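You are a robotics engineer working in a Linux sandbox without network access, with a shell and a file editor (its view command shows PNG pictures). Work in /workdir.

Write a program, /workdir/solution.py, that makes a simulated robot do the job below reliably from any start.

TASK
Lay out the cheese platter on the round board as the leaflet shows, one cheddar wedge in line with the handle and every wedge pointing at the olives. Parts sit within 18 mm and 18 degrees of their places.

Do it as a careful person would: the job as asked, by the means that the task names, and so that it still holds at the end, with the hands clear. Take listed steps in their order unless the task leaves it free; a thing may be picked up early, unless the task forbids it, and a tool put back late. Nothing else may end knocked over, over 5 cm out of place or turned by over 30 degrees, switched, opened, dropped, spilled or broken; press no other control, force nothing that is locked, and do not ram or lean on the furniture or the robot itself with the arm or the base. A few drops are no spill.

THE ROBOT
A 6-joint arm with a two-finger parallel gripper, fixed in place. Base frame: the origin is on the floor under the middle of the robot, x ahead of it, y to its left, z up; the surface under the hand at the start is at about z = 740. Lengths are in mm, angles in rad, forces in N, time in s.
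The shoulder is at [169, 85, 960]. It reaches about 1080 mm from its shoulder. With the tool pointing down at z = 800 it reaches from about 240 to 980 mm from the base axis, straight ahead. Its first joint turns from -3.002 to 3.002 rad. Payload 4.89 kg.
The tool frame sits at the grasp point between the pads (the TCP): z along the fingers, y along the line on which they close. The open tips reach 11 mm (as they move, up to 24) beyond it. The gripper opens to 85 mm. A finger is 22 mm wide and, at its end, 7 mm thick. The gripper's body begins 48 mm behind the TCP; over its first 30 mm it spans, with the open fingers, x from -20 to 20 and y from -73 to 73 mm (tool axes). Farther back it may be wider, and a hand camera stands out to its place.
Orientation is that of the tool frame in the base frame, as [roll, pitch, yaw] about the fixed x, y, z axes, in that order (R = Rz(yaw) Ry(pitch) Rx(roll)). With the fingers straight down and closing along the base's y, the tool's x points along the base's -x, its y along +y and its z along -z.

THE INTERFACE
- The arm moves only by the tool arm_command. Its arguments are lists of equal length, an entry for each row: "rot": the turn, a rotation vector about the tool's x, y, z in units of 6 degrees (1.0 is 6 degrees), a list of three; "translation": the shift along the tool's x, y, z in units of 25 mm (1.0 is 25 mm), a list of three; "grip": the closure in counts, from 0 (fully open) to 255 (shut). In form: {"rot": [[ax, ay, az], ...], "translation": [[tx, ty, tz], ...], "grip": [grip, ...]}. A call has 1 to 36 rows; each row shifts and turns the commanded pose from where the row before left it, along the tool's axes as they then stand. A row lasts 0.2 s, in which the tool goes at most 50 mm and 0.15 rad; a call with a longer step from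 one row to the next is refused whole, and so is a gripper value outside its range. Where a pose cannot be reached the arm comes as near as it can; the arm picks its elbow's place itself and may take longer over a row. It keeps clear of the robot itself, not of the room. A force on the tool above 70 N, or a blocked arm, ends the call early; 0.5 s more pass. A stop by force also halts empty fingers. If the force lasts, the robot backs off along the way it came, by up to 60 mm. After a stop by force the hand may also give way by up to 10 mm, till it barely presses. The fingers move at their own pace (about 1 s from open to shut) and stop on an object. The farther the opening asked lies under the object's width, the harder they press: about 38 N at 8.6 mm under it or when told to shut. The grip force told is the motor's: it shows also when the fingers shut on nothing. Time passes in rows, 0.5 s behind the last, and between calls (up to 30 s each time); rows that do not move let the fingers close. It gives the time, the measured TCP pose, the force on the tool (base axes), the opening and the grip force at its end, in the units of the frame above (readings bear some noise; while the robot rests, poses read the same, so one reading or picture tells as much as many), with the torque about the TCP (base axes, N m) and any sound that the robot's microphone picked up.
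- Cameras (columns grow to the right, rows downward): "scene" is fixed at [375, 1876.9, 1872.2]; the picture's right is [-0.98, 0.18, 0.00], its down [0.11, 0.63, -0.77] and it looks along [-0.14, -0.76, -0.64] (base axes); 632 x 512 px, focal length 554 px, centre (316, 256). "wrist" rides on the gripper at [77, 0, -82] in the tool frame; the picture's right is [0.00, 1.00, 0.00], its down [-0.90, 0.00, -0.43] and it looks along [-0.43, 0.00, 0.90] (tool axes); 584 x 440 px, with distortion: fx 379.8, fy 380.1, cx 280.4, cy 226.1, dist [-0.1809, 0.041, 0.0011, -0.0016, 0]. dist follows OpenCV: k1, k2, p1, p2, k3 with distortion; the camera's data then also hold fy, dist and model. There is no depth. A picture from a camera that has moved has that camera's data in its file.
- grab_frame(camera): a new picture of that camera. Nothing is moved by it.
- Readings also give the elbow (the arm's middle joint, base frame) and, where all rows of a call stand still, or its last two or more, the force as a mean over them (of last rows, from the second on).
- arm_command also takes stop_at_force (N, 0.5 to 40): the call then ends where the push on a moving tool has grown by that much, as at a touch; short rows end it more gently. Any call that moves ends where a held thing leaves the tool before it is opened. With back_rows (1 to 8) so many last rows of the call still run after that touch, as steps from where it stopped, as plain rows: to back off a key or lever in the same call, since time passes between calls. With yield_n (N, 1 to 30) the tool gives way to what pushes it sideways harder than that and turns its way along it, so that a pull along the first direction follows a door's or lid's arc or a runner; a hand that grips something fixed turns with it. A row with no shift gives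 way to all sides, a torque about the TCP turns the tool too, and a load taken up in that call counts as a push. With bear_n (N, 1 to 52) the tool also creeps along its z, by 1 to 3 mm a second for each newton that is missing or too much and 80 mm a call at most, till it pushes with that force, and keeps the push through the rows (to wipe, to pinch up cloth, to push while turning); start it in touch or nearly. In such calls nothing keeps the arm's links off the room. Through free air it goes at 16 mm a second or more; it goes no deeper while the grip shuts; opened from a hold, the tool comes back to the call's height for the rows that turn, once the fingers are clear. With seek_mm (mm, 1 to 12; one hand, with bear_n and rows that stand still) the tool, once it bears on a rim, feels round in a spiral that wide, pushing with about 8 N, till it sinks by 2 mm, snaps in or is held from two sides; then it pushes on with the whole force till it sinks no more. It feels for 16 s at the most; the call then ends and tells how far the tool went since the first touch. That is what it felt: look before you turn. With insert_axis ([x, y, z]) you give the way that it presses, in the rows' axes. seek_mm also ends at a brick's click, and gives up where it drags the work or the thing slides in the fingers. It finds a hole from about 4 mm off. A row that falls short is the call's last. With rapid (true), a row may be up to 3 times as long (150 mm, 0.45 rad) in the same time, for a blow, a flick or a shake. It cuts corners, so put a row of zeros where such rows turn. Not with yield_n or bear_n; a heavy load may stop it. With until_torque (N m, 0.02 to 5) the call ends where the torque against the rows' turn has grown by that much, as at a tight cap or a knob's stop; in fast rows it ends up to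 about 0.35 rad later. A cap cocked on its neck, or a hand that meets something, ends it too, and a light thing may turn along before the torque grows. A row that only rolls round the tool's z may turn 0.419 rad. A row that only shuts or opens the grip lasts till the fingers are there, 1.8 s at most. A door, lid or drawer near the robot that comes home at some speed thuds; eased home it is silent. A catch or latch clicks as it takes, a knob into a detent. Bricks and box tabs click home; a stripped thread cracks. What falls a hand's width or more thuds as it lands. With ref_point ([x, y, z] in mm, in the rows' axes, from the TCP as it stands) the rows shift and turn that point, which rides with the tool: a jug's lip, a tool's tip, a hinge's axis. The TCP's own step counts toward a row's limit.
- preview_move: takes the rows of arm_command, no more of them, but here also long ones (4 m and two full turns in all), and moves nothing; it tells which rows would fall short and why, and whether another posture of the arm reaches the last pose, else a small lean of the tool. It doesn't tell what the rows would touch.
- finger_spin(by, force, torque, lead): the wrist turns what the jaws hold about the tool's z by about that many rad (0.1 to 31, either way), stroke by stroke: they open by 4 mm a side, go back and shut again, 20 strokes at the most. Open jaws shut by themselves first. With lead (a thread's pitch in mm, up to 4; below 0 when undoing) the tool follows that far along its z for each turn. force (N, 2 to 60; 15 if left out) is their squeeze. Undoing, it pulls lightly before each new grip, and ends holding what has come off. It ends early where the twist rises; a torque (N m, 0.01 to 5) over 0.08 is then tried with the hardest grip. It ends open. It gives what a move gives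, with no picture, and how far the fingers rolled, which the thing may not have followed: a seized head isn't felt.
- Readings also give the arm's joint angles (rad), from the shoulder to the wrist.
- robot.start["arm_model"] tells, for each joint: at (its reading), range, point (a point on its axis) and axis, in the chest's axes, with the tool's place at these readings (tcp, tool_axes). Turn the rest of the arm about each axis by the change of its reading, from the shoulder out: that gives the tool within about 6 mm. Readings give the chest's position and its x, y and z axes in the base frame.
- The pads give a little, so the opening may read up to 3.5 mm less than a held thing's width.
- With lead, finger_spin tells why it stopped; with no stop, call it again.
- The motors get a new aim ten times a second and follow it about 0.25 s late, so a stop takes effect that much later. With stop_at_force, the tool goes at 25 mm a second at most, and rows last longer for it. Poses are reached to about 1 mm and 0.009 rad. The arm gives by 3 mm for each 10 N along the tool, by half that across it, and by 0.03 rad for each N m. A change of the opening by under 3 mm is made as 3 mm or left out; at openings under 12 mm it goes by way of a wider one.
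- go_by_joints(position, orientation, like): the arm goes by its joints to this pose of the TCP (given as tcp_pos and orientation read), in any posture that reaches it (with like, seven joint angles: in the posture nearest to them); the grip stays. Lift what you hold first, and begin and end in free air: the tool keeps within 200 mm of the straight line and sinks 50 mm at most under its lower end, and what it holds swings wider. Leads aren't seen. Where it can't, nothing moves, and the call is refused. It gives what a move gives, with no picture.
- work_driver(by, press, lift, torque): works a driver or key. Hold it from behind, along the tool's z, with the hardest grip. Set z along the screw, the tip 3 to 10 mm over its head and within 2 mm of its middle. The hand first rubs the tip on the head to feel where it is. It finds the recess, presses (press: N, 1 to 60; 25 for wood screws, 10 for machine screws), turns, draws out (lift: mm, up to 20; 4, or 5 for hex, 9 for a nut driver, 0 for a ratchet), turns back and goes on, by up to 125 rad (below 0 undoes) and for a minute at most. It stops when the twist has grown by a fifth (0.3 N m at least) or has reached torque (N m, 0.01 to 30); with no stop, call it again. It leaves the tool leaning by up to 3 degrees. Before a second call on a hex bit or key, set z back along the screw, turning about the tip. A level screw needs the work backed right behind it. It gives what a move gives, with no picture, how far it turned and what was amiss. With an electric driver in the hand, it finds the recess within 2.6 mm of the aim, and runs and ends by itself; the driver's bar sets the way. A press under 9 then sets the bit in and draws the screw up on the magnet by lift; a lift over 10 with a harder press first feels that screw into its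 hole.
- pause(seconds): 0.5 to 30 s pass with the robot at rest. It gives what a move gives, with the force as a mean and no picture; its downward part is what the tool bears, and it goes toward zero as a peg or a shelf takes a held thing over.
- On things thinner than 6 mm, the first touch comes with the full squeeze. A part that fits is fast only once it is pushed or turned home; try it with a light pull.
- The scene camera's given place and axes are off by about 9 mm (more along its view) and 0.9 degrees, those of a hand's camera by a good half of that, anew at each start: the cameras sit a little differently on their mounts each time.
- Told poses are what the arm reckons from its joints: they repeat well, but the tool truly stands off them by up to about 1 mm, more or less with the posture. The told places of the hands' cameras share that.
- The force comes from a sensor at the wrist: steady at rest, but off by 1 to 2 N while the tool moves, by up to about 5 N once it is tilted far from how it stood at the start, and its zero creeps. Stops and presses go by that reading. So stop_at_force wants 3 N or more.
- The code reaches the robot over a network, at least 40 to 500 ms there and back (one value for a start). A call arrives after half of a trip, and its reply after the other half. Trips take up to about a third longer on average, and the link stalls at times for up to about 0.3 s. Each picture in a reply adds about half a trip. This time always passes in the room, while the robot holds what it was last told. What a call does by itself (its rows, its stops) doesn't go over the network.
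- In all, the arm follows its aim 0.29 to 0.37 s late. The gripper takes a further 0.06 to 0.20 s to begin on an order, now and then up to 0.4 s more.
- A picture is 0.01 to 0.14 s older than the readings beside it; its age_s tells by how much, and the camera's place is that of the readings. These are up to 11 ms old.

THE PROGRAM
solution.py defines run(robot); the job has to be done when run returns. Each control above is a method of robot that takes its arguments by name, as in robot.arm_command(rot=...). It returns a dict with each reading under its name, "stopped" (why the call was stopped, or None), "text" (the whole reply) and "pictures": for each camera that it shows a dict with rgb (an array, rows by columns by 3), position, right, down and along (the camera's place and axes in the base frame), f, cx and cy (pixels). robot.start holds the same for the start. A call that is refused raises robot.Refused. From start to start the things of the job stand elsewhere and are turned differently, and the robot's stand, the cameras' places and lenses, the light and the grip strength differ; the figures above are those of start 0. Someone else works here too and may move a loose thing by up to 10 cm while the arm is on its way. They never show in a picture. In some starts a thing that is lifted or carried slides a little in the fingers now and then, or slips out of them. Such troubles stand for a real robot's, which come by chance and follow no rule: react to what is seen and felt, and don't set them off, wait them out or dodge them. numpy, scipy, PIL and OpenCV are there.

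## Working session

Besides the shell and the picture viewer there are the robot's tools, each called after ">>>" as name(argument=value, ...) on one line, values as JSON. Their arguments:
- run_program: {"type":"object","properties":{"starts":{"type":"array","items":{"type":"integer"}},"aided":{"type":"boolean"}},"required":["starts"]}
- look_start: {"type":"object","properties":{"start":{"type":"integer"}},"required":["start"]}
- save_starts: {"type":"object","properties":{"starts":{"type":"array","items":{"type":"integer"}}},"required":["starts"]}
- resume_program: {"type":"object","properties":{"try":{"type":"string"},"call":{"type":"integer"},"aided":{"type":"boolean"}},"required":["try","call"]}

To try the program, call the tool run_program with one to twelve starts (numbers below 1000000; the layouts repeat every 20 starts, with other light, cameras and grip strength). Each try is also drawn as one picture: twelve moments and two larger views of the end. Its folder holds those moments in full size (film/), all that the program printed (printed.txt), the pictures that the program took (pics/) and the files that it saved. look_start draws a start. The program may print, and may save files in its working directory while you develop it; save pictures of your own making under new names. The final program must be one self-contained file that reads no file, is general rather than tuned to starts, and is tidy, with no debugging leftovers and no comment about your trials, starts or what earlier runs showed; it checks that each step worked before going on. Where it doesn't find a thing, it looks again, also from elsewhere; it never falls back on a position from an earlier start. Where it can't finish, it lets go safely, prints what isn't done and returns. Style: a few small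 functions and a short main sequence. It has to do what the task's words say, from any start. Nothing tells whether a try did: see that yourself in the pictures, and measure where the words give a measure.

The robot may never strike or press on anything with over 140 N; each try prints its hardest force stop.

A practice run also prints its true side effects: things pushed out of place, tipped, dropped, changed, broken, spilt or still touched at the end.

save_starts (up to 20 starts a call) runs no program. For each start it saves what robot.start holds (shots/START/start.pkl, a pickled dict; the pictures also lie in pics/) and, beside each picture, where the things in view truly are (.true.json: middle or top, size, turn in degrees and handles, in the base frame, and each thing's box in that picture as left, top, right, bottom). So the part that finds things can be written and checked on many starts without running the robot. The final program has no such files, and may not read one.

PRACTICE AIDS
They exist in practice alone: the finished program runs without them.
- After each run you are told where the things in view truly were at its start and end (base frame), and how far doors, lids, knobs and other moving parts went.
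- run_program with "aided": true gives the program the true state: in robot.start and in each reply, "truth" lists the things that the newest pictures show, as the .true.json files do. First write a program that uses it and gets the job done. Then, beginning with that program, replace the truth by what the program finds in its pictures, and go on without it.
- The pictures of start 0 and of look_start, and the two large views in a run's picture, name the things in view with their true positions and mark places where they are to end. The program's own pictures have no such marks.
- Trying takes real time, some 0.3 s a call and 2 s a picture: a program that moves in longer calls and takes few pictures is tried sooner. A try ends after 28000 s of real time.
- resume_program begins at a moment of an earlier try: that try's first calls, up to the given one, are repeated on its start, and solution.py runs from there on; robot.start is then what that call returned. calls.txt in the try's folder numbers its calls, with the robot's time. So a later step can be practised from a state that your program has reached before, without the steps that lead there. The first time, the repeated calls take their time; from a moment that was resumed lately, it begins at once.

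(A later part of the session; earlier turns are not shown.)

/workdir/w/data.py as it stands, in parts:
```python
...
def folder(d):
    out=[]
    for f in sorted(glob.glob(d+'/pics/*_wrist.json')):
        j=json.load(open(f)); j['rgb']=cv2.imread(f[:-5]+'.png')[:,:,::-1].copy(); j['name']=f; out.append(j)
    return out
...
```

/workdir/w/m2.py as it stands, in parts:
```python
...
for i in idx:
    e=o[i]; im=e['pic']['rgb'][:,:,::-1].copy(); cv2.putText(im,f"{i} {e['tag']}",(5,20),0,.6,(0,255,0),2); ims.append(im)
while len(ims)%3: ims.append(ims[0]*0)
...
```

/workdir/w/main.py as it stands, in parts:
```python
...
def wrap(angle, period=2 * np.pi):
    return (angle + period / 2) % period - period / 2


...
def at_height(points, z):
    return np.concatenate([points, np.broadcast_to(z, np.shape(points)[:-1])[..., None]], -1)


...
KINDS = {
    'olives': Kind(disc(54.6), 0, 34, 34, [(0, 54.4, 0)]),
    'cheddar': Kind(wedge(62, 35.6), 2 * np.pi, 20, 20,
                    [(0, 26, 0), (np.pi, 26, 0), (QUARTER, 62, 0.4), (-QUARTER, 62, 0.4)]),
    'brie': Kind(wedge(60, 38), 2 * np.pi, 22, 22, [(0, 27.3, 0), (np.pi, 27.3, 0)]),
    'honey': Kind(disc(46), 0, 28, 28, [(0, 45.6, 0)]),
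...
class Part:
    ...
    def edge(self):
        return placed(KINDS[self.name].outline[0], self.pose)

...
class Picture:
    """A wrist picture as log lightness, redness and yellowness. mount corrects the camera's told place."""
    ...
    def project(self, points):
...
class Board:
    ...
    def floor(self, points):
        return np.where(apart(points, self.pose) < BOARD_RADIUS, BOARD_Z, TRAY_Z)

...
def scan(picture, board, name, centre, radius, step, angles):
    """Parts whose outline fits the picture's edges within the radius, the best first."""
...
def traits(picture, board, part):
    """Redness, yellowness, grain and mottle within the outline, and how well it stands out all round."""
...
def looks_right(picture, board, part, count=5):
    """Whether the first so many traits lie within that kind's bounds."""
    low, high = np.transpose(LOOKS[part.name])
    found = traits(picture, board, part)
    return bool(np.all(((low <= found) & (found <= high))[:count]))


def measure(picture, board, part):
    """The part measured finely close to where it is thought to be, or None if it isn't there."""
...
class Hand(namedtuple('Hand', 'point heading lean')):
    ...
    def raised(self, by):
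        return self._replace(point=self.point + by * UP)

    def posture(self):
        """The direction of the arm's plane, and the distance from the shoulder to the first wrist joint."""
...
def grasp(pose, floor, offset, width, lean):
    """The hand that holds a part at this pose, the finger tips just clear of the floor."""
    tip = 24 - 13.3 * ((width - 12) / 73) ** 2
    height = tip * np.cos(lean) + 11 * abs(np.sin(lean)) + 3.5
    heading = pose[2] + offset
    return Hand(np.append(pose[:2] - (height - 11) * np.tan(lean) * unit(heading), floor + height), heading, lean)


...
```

```bash
cd /workdir; head -75 runs/014_start23/log.txt | cut -c1-200
```

```text
   6.3 #2 found [ 759.1 -194.    -0.8]
  29.1 #7 calibrated [ 751.2 -183.6  -45.2] [ 2.5 -8.8 -1.8  0.2  0.4  0.3] [30.3 31. ]
  35.3 #8 survey [985.5  48.8] oli0 che3 bri0 hon0 alm0 cra0 ros0 bar3 ham0
  43.4 #9 survey [ 517.  -416.1] oli1 che3 bri0 hon1 alm1 cra1 ros3 bar3 ham3
  50.0 #10 approach olives [ 585.3 -490.3    0. ] d [0. 0. 0.] fit 0.51 cost 0.02 w 54.4 lean 0 608
  56.0 #11 PICK failed olives [ 0.3 -0.2 -0.4] 66.5 0.1
  63.1 #12 CHECK oli0 che3 bri1 hon1 alm1 cra1 ros3 bar3 ham3 worst None
  68.9 #13 SURVEY [985.5  48.8] oli0 che3 bri0 hon1 alm1 cra1 ros3 bar3 ham3
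  76.7 #14 SURVEY [ 517.  -416.1] oli1 che3 bri0 hon1 alm1 cra1 ros3 bar3 ham3
  82.3 #15 approach olives [ 586.1 -490.3    0. ] d [-0.8  0.   0. ] fit 0.51 cost 0.02 w 54.4 lean 0 608
  88.4 #16 PICK failed olives [-0.3  0.  -0.6] 66.5 0.1
  95.2 #17 CHECK oli0 che3 bri2 hon1 alm1 cra1 ros3 bar3 ham3 worst None
 100.5 #18 SURVEY [985.5  48.8] oli0 che3 bri0 hon1 alm1 cra1 ros3 bar3 ham3
 108.4 #19 SURVEY [ 517.  -416.1] oli1 che3 bri0 hon1 alm1 cra1 ros3 bar3 ham3
 114.3 #20 approach olives [ 585.6 -490.2    0. ] d [0. 0. 0.] fit 0.51 cost 0.02 w 54.4 lean 0 608
 120.3 #21 PICK failed olives [-0.7 -0.5 -0.9] 66.5 0.1
 127.3 #22 CHECK oli0 che3 bri1 hon1 alm1 cra1 ros3 bar3 ham3 worst None
 133.0 #23 SURVEY [985.5  48.8] oli0 che3 bri0 hon1 alm1 cra1 ros3 bar3 ham3
 141.9 #24 SURVEY [ 517.  -416.1] oli1 che3 bri0 hon1 alm1 cra1 ros3 bar3 ham3
 148.5 #25 approach olives [ 585.2 -490.4    0. ] d [0. 0. 0.] fit 0.5 cost 0.02 w 54.4 lean 0 608
 154.3 #26 PICK failed olives [-0.5  0.3 -0.4] 66.5 0.1
 161.4 #27 CHECK oli0 che3 bri2 hon1 alm1 cra1 ros3 bar3 ham3 worst None
 167.1 #28 SURVEY [985.5  48.8] oli0 che3 bri1 hon1 alm1 cra1 ros3 bar3 ham3
 175.1 #29 SURVEY [ 517.  -416.1] oli1 che3 bri1 hon1 alm1 cra1 ros3 bar3 ham3
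 181.8 #30 approach olives [ 586.  -490.5    0. ] d [-0.8  0.8  0. ] fit 0.51 cost 0.02 w 54.4 lean 0 607
 187.8 #31 PICK failed olives [ 0.5  0.4 -0.9] 66.5 0.0
 195.0 #32 CHECK oli0 che3 bri2 hon1 alm1 cra1 ros3 bar3 ham3 worst None
 203.8 #33 approach cheddar [1035.8    3.7  321.8] d [0.  0.8 0. ] fit 0.58 cost 1.01 w 26 lean -20 802
 212.2 #34 pick cheddar [-0.4 -0.1 -0.2] 25.6 12.0
 220.7 #34 CARRY False [167.5  81.3  39. ] 25.6 10.8
 226.8 #35 CHECK oli0 che3 bri2 hon1 alm1 cra1 ros3 bar3 ham3 worst None
 233.2 #36 approach cheddar [985.  -50.  324.8] d [0.  0.  1.5] fit 0.59 cost 2.73 w 26 lean 8 787
 241.5 #37 pick cheddar [ 0.8 -0.1  1.2] 25.9 14.6
 249.3 #37 carry [0.3 0.3 0.3] 25.9 13.4
 255.2 #38 CHECK oli0 che3 bri2 hon1 alm1 cra1 ros3 bar3 ham3 worst ('cheddar', 2.0)
 263.7 #39 approach cheddar [936.5 -36.  238.4] d [-0.8 -0.8 -1.5] fit 0.45 cost 0.37 w 26 lean 0 768
 269.2 #39 STOP stopped in row 8: the force on the tool changed by as much as was asked; the commanded pose now lies on the row's line, as far along as the tool got [936. -37. 789.] [-0.4  0.3  0.5] 3
 269.2 #39 PICK failed cheddar [ 0.6 -0.1 17.7] 37.9 0.0
 276.0 #40 CHECK oli0 che3 bri2 hon1 alm1 cra1 ros3 bar3 ham3 worst ('cheddar', 1.6)
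 282.8 #41 approach cheddar [937.3 -36.  238.4] d [-1.5 -0.8 -1.5] fit 0.45 cost 0.37 w 26 lean 0 768
 288.1 #41 STOP stopped in row 8: the force on the tool changed by as much as was asked; the commanded pose now lies on the row's line, as far along as the tool got [936. -37. 789.] [-0.5 -0.1  1.1] 3
 288.1 #41 PICK failed cheddar [ 0.3  0.1 17.7] 38.4 0.1
 295.0 #42 CHECK oli0 che3 bri2 hon1 alm1 cra1 ros3 bar3 ham3 worst ('cheddar', 1.8)
 301.6 #43 approach cheddar [936.9 -35.8 238.4] d [-1.5 -0.8 -1.5] fit 0.47 cost 0.37 w 26 lean 0 768
 307.1 #43 STOP stopped in row 8: the force on the tool changed by as much as was asked; the commanded pose now lies on the row's line, as far along as the tool got [936. -37. 788.] [-0.2 -0.1  1.5] 3
 307.1 #43 PICK failed cheddar [ 0.6 -0.4 17.5] 37.6 0.0
 314.1 #44 CHECK oli0 che3 bri2 hon1 alm1 cra1 ros3 bar3 ham3 worst ('cheddar', 2.2)
 320.9 #45 approach cheddar [936.9 -36.3 238.4] d [-1.5  0.  -1.5] fit 0.46 cost 0.36 w 26 lean 0 768
 326.4 #45 STOP stopped in row 9: the force on the tool changed by as much as was asked; the commanded pose now lies on the row's line, as far along as the tool got [935. -36. 788.] [-0.4  0.   1.7] 3
 326.4 #45 PICK failed cheddar [-0.3  0.5 17.5] 37.6 0.0
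 333.2 #46 CHECK oli0 che3 bri2 hon1 alm1 cra1 ros3 bar3 ham3 worst ('cheddar', 1.9)
 340.4 #47 approach cheddar [936.7 -36.2 238.4] d [-0.8 -0.8 -3. ] fit 0.44 cost 0.38 w 26 lean 0 768
 345.8 #47 STOP stopped in row 9: the force on the tool changed by as much as was asked; the commanded pose now lies on the row's line, as far along as the tool got [936. -38. 788.] [-0.6  0.1  0.4] 3
 345.8 #47 PICK failed cheddar [-0.4 -0.7 17.5] 38.4 0.0
 352.9 #48 CHECK oli0 che3 bri2 hon1 alm1 cra1 ros3 bar3 ham3 worst ('cheddar', 1.9)
 361.4 #49 LOST at hover brie [999.9 -94.9   3.5]
 367.0 #50 CHECK oli0 che3 bri1 hon1 alm1 cra1 ros3 bar3 ham3 worst ('cheddar', 2.1)
 372.9 #51 LOST at hover brie [976.2 -85.5   5.8]
 375.9 #52 CHECK oli0 che3 bri1 hon1 alm1 cra1 ros3 bar3 ham3 worst ('cheddar', 2.1)
 382.1 #53 LOST at hover brie [975.8 -87.7   5.6]
 385.1 #54 CHECK oli0 che3 bri1 hon1 alm1 cra1 ros3 bar3 ham3 worst ('cheddar', 1.8)
 391.4 #55 LOST at hover brie [976.3 -87.4   5.6]
 394.5 #56 CHECK oli0 che3 bri1 hon1 alm1 cra1 ros3 bar3 ham3 worst ('cheddar', 2.0)
 400.5 #57 LOST at hover brie [975.2 -88.    5.6]
 403.6 #58 CHECK oli0 che3 bri1 hon1 alm1 cra1 ros3 bar3 ham3 worst ('cheddar', 2.1)
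 409.6 #59 LOST at hover brie [974.8 -88.9   5.6]
 412.6 #60 CHECK oli0 che3 bri1 hon1 alm1 cra1 ros3 bar3 ham3 worst ('cheddar', 2.1)
 418.6 #61 LOST at hover brie [976.4 -87.6   5.6]
 421.6 #62 CHECK oli0 che3 bri1 hon1 alm1 cra1 ros3 bar3 ham3 worst ('cheddar', 2.0)
 428.3 #63 approach honey [ 591.3 -394.3    0. ] d [-0.8  0.   0. ] fit 0.55 cost 0.08 w 45.6 lean 0 550
 436.5 #64 pick honey [ 0.1 -0.6  0.5] 45.1 12.3
 444.6 #64 STOP stopped in row 9: the force on the tool changed by as much as was asked; the commanded pose now lies on the row's line, as far along as the tool got [ 871. -215.  793.] [-0.4  0.5 -0.1
 444.6 #64 CARRY False [-0.1  0.8 12. ] 45.6 13.8
 450.2 #65 CHECK oli0 che3 bri1 hon0 alm1 cra1 ros3 bar3 ham3 worst ('cheddar', 2.0)
 455.8 #66 SURVEY [985.5  48.8] oli0 che3 bri0 hon0 alm1 cra1 ros3 bar3 ham3
```

View /workdir/runs/014_start23/film.png

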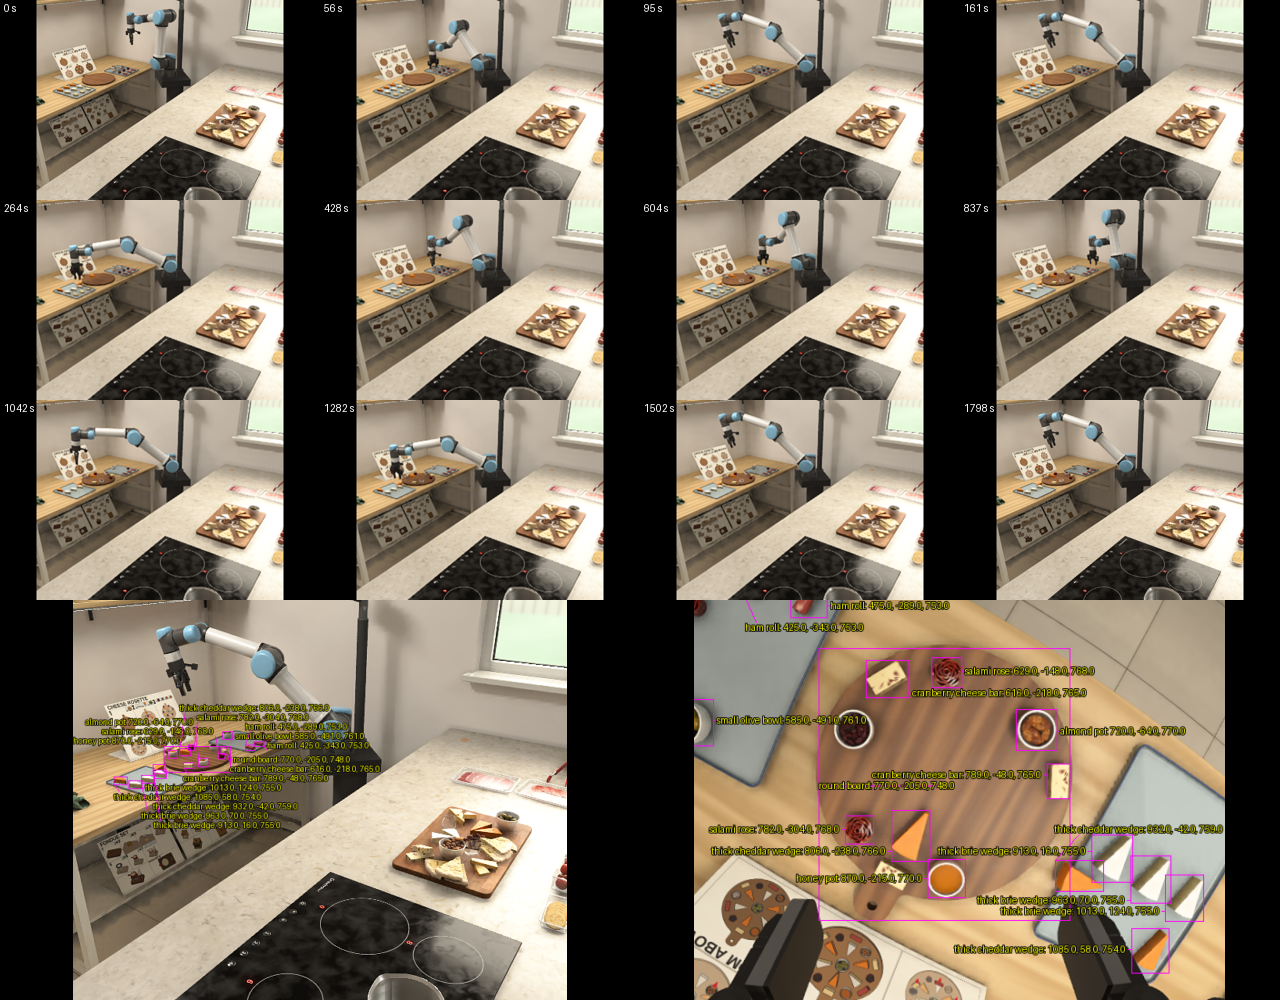

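```bash
cd /workdir; grep -E "STOP|CARRY|carry| pick " runs/014_start23/log.txt | sed 's/the force on the tool changed.*got//' | cut -c1-160 | tail -n +9; cat > w/load.py <<'E'
import sys,glob,json,pickle,cv2,numpy as np,warnings
sys.path.insert(0,'w'); warnings.simplefilter('ignore')
import main as S
np.set_printoptions(precision=3,suppress=True,linewidth=170)
class Run:
    def __init__(s,d):
        s.d=d if d.startswith('runs') else glob.glob(f'runs/*_start{d}')[-1]
        s.log=pickle.load(open(s.d+'/log.pkl','rb')); s.files=sorted(glob.glob(s.d+'/pics/*_wrist.json'),key=lambda f:int(f.split('/')[-1].split('_')[0]))[1:]
    def pic(s,n):
        f=s.files[n-1]; j=json.load(open(f)); j['rgb']=cv2.imread(f[:-5]+'.png')[:,:,::-1].copy()
        e=s.log[n-1]; return S.Picture(j,e['mount']), e['board'] and S.Board(*e['board']), e
def sheet(ims,n=3,out='w/a.png'):
    ims=list(ims)
    while len(ims)%n: ims.append(ims[0]*0)
    cv2.imwrite(out,np.vstack([np.hstack(ims[r:r+n]) for r in range(0,len(ims),n)]))
def show(r,ns,n=3,scale=1):
    ims=[]
    for i in ns:
        p,b,e=r.pic(i); im=p.shot['rgb'][:,:,::-1].copy()
        for name,pose in e['parts']:
            for q in p.project(S.at_height(S.Part(name,pose).edge[::3],b.floor(pose)+S.KINDS[name].seen_at)): cv2.circle(im,tuple(q.astype(int).tolist()),1,(0,255,0),-1)
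        cv2.putText(im,f"{i} {e['tag']}",(5,20),0,.6,(255,0,0),2); ims.append(cv2.resize(im,None,fx=scale,fy=scale,interpolation=cv2.INTER_AREA))
    sheet(ims,n)
E
python3 - <<'E'
import sys; sys.path.insert(0,'w')
from load import *
r=Run('23'); print(len(r.log),len(r.files)); show(r,[8,11,12,222,209,34])
E
```

```text
 345.8 #47 STOP stopped in row 9:  [936. -38. 788.] [-0.6  0.1  0.4] 38.4 0.0
 436.5 #64 pick honey [ 0.1 -0.6  0.5] 45.1 12.3
 444.6 #64 STOP stopped in row 9:  [ 871. -215.  793.] [-0.4  0.5 -0.1] 45.6 13.8
 444.6 #64 CARRY False [-0.1  0.8 12. ] 45.6 13.8
 491.4 #71 pick almonds [-0.2  0.3 -0.3] 44.9 8.3
 500.7 #71 carry [ 0.2 -0.2  0.3] 44.9 8.1
 521.5 #74 pick cranberries [-0.  -0.   0.4] 45.1 11.2
 530.2 #74 carry [ 0.1 -0.2  0.6] 45.1 11.4
 572.7 #80 pick rose [ 0.9 -0.2  0.5] 34.0 17.5
 581.0 #80 carry [0.5 0.7 0.6] 34.0 17.6
 656.8 #91 pick rose [ 0.  -0.8  0.3] 33.6 17.9
 665.0 #91 carry [ 0.3 -1.   0. ] 33.6 17.0
 752.7 #104 pick bar [-0.1  0.4  0.4] 22.1 14.0
 760.9 #104 carry [ 1.1  0.5 -0.1] 21.6 14.3
 782.0 #107 pick bar [-0.6 -0.2 -0.3] 21.6 13.9
 791.5 #107 carry [ 0.2 -0.   0.3] 21.6 13.6
 812.4 #110 pick bar [-0.4 -0.1  0.2] 21.6 12.9
 821.1 #110 carry [0.1 0.1 0. ] 21.6 13.1
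1181.2 #160 STOP stopped in row 8:  [936. -37. 788.] [0.4 0.  0.5] 37.9 0.0
1200.5 #162 STOP stopped in row 9:  [936. -37. 789.] [0.1 0.2 0.7] 38.4 0.3
1219.5 #164 STOP stopped in row 8:  [935. -38. 789.] [0.3 0.4 0.1] 37.6 0.0
1240.1 #166 STOP stopped in row 8:  [936. -37. 789.] [ 0.1 -0.1  0.1] 38.4 0.2
1258.8 #168 STOP stopped in row 8:  [935. -37. 788.] [-0.2  0.1 -0.5] 38.4 0.0
1278.5 #170 STOP stopped in row 9:  [936. -37. 788.] [0.  0.2 1.4] 37.9 0.7
1299.7 #172 STOP stopped in row 8:  [935. -37. 789.] [0.2 0.1 0.2] 38.4 0.2
245 245
```

View /workdir/w/a.png

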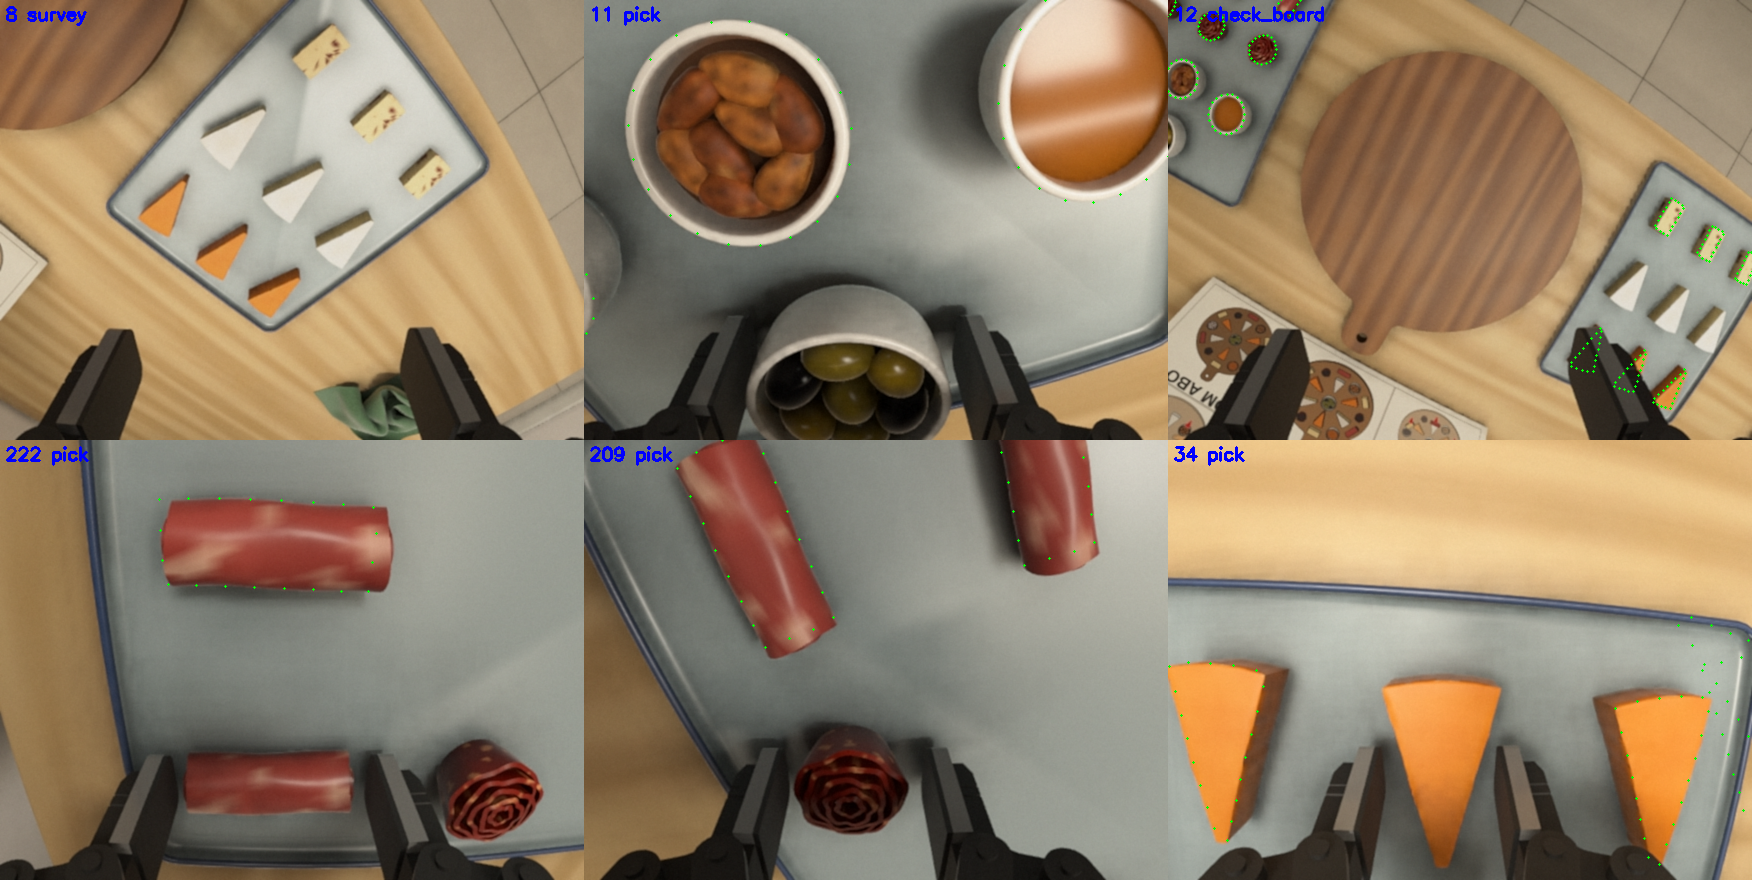

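```bash
cd /workdir; cat > w/ev.py <<'E'
"""traits and measure errors of true parts in logged pictures"""
from load import *
from multiprocessing import Pool
cv2.setNumThreads(1)
NAME={'olive':'olives','cheddar':'cheddar','brie':'brie','bar':'bar','ham':'ham','honey':'honey','almond':'almonds','rose':'rose','cranberry pot':'cranberries'}
def truths(e):
    out=[]
    for t in e['truth'] or []:
        k=[v for n,v in NAME.items() if n in t['name']]
        if k and t['tilt']<5 and (abs(t['foot_top_z'][0]-744)<1.5 or abs(t['foot_top_z'][0]-756)<1.5):
            out.append(S.Part(k[0],np.array([*t['centre'][:2],np.radians(t['yaw']+(90 if k[0] in('bar','ham') else 0))])))
    return out
def job(a):
    d,n=a; r=RUNS[d]; p,b,e=r.pic(n); rows=[]
    if b is None: return rows
    T=truths(e)+[S.Part(nm,ps) for nm,ps in e['parts'] if nm=='cranberries' and e['tag']!='pick']
    for t in T:
        k=S.KINDS[t.name]; u,v=p.project(S.at_height(t.edge,b.floor(t.pose)+k.seen_at)).T
        near=np.hypot(*(t.pose[:2]-e['hand'][0][:2]))<15 and e['tag'] in('approach','pick')
        if not near and not(u.min()>12 and u.max()<572 and v.min()>12 and v.max()<275): continue
        if e['tag'] in('approach','pick') and not near: continue
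        turns=np.radians(np.arange(-9,10,1.5)) if k.period else np.zeros(1)
        c=S.scan(p,b,t.name,t.pose,7,.75,t.pose[2]+turns)[:1]; q=c[0] if c else t
        rows.append(dict(d=d,n=n,tag=e['tag'],k=t.name,fit=q.fit,err=q.pose-t.pose,tr=S.traits(p,b,q),ok=S.measure(p,b,t) is not None,strict=S.looks_right(p,b,q),on=b.floor(t.pose)==756,heading=e['hand'][1]))
    return rows
if __name__=='__main__':
    every=int(sys.argv[1]); RUNS={d:Run(d) for d in sys.argv[2:]}
    J=[(d,n) for d,r in RUNS.items() for n in range(1,len(r.log)+1) if r.log[n-1]['tag'] in('approach','pick') or r.log[n-1]['tag']=='survey' and n<30 or n%every==0]
    rows=sum(Pool(2).map(job,J,4),[]); pickle.dump(rows,open('w/rows.pkl','wb'))
    np.set_printoptions(precision=2,suppress=True,linewidth=200)
    for k in S.KINDS:
        for tags in(('survey','check_board'),('approach',),('pick',)):
            R=[r for r in rows if r['k']==k and r['tag'] in tags]
            if not R: continue
            g=lambda s:np.array([r[s] for r in R]); tr=g('tr')
            print(f"{k[:7]:7} {tags[0][:4]} n{len(R):3} ok{g('ok').mean():.2f} str{g('strict').mean():.2f} fit",np.percentile(g('fit'),[0,5,50]),'err',np.percentile(np.hypot(*g('err')[:,:2].T),[50,100]).round(1),np.degrees(abs(g('err')[:,2]).max()).round(),' '.join(f"{a:.2f}..{b:.2f}" for a,b in zip(np.nanmin(tr,0),np.nanmax(tr,0))))
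E
export OMP_NUM_THREADS=1 OPENBLAS_NUM_THREADS=1; time python3 w/ev.py 8 23; grep -n "44[0-9]\.[0-9]" runs/014_start23/calls.txt | cut -c1-250 | head -5
```

```text
olives  appr n 10 ok1.00 str1.00 fit [0.5  0.5  0.51] err [0.8 0.8] 0.0 -0.09..-0.09 0.66..0.69 0.39..0.43 0.62..0.68 1.05..1.16
olives  pick n 10 ok0.00 str0.00 fit [0.29 0.29 0.3 ] err [0.8 1.5] 0.0 nan..nan nan..nan nan..nan nan..nan nan..nan
cheddar surv n  5 ok1.00 str1.00 fit [0.67 0.67 0.68] err [0.8 0.8] 0.0 0.11..0.11 0.41..0.41 0.00..0.01 0.02..0.02 0.73..0.74
cheddar appr n  2 ok1.00 str1.00 fit [0.57 0.57 0.58] err [1.4 1.7] 0.0 0.18..0.25 0.44..0.68 0.01..0.01 0.07..0.14 0.84..1.04
cheddar pick n  2 ok1.00 str1.00 fit [0.49 0.49 0.49] err [1.4 1.7] 0.0 0.21..0.29 0.54..0.65 0.01..0.02 0.07..0.10 0.76..0.92
brie    surv n 18 ok1.00 str0.00 fit [0.6  0.61 0.63] err [1.1 1.7] 0.0 -0.28..-0.26 -0.25..-0.23 0.00..0.00 0.01..0.01 0.02..0.03
honey   surv n  9 ok1.00 str1.00 fit [0.64 0.64 0.65] err [1.7 2.1] 0.0 0.27..0.28 0.78..1.02 0.02..0.02 0.09..0.14 0.56..0.98
honey   appr n  1 ok1.00 str1.00 fit [0.55 0.55 0.55] err [1.1 1.1] 0.0 0.29..0.29 1.25..1.25 0.04..0.04 0.21..0.21 1.05..1.05
honey   pick n  1 ok1.00 str1.00 fit [0.42 0.42 0.42] err [1.7 1.7] 0.0 0.29..0.29 0.88..0.88 0.05..0.05 0.22..0.22 0.88..0.88
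almonds surv n 12 ok1.00 str1.00 fit [0.63 0.63 0.65] err [2.1 2.1] 0.0 0.22..0.24 0.29..0.33 0.12..0.16 0.14..0.17 0.94..1.21
almonds appr n  1 ok1.00 str1.00 fit [0.55 0.55 0.55] err [0.8 0.8] 0.0 0.24..0.24 0.32..0.32 0.22..0.22 0.17..0.17 1.12..1.12
almonds pick n  1 ok1.00 str1.00 fit [0.48 0.48 0.48] err [0.8 0.8] 0.0 0.22..0.22 0.26..0.26 0.25..0.25 0.20..0.20 1.05..1.05
cranber surv n 11 ok1.00 str1.00 fit [0.6  0.6  0.62] err [0.  1.1] 0.0 0.25..0.37 -0.25..-0.23 0.16..0.32 0.11..0.17 1.06..1.21
cranber appr n  1 ok1.00 str1.00 fit [0.55 0.55 0.55] err [0.8 0.8] 0.0 0.35..0.35 -0.23..-0.23 0.72..0.72 0.21..0.21 1.16..1.16
rose    surv n 30 ok1.00 str1.00 fit [0.38 0.39 0.5 ] err [1.1 4.4] 0.0 0.32..0.64 -0.15..0.01 0.09..0.25 0.19..0.43 0.33..0.98
rose    appr n  3 ok1.00 str1.00 fit [0.42 0.42 0.42] err [1.1 2.7] 0.0 0.64..0.70 -0.06..-0.04 0.93..1.09 0.38..0.44 0.92..1.01
rose    pick n  3 ok1.00 str1.00 fit [0.36 0.36 0.37] err [5.4 5.4] 0.0 0.67..0.84 -0.08..-0.05 0.69..0.98 0.39..0.45 0.94..1.11
bar     surv n 28 ok1.00 str1.00 fit [0.6  0.6  0.62] err [1.3 3.2] 0.0 -0.23..-0.17 -0.04..0.03 0.01..0.01 0.03..0.04 0.14..0.23
bar     appr n  2 ok1.00 str1.00 fit [0.53 0.53 0.53] err [1.1 1.1] 0.0 -0.14..-0.14 0.04..0.04 0.01..0.01 0.03..0.03 0.29..0.30
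bar     pick n  2 ok1.00 str1.00 fit [0.41 0.41 0.42] err [1.5 1.5] 0.0 -0.12..-0.12 0.07..0.07 0.02..0.03 0.02..0.03 0.20..0.23
ham     surv n 12 ok1.00 str1.00 fit [0.55 0.55 0.56] err [3.4 3.8] 2.0 0.47..0.48 -0.13..-0.12 0.02..0.02 0.06..0.10 0.77..0.80
ham     appr n  9 ok1.00 str1.00 fit [0.4 0.4 0.4] err [1.7 1.7] 2.0 0.43..0.44 -0.14..-0.14 0.03..0.04 0.23..0.24 0.75..0.77
ham     pick n  9 ok0.00 str1.00 fit [0.33 0.33 0.35] err [5.9 6.5] 2.0 0.41..0.43 -0.14..-0.13 0.03..0.04 0.15..0.22 0.59..0.73
197:197 442.0 s arm_command
198:198 444.6 s arm_command
199:199 446.6 s arm_command
200:200 448.0 s arm_command
630:630 1440.1 s arm_command
real	0m8.968s
user	0m15.551s
sys	0m0.776s
```

```bash
cd /workdir; cat > w/t8.py <<'E'
from load import *
from ev import truths
for pose in ([1085,58,np.radians(-43)],):
    pose=np.array(pose)
    for off,w in((0,26),(np.pi,26),(np.pi/2,62),(-np.pi/2,62)):
        print(round(off,2),[(l,round(S.grasp(pose,744,off,w,np.radians(l)).posture()[1]),round(S.grasp(pose,744,off,w,np.radians(l)).raised(65).posture()[1]),round(S.wrap(pose[2]+off-S.grasp(pose,744,off,w,np.radians(l)).posture()[0]),2)) for l in(20,30,35,40,-20,-30,-35,-40)])
r=Run('23'); show(r,[65,35,39])
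E
python3 w/t8.py
```

```text
0 [(20, 861, 865, np.float64(-0.73)), (30, 839, 840, np.float64(-0.77)), (35, 830, 830, np.float64(-0.78)), (40, 823, 821, np.float64(-0.79)), (-20, 989, 995, np.float64(-0.62)), (-30, 1025, 1032, np.float64(-0.6)), (-35, 1044, 1050, np.float64(-0.59)), (-40, 1063, 1068, np.float64(-0.58))]
3.14 [(20, 989, 995, np.float64(2.52)), (30, 1025, 1032, np.float64(2.54)), (35, 1044, 1050, np.float64(2.55)), (40, 1063, 1068, np.float64(2.56)), (-20, 861, 865, np.float64(2.41)), (-30, 839, 840, np.float64(2.38)), (-35, 830, 830, np.float64(2.36)), (-40, 823, 821, np.float64(2.35))]
1.57 [(20, 858, 862, np.float64(0.97)), (30, 833, 834, np.float64(1.0)), (35, 822, 823, np.float64(1.02)), (40, 813, 812, np.float64(1.04)), (-20, 988, 994, np.float64(0.83)), (-30, 1024, 1029, np.float64(0.8)), (-35, 1042, 1047, np.float64(0.79)), (-40, 1060, 1065, np.float64(0.78))]
-1.57 [(20, 988, 994, np.float64(-2.31)), (30, 1024, 1029, np.float64(-2.34)), (35, 1042, 1047, np.float64(-2.35)), (40, 1060, 1065, np.float64(-2.36)), (-20, 858, 862, np.float64(-2.18)), (-30, 833, 834, np.float64(-2.14)), (-35, 822, 823, np.float64(-2.12)), (-40, 813, 812, np.float64(-2.1))]
```

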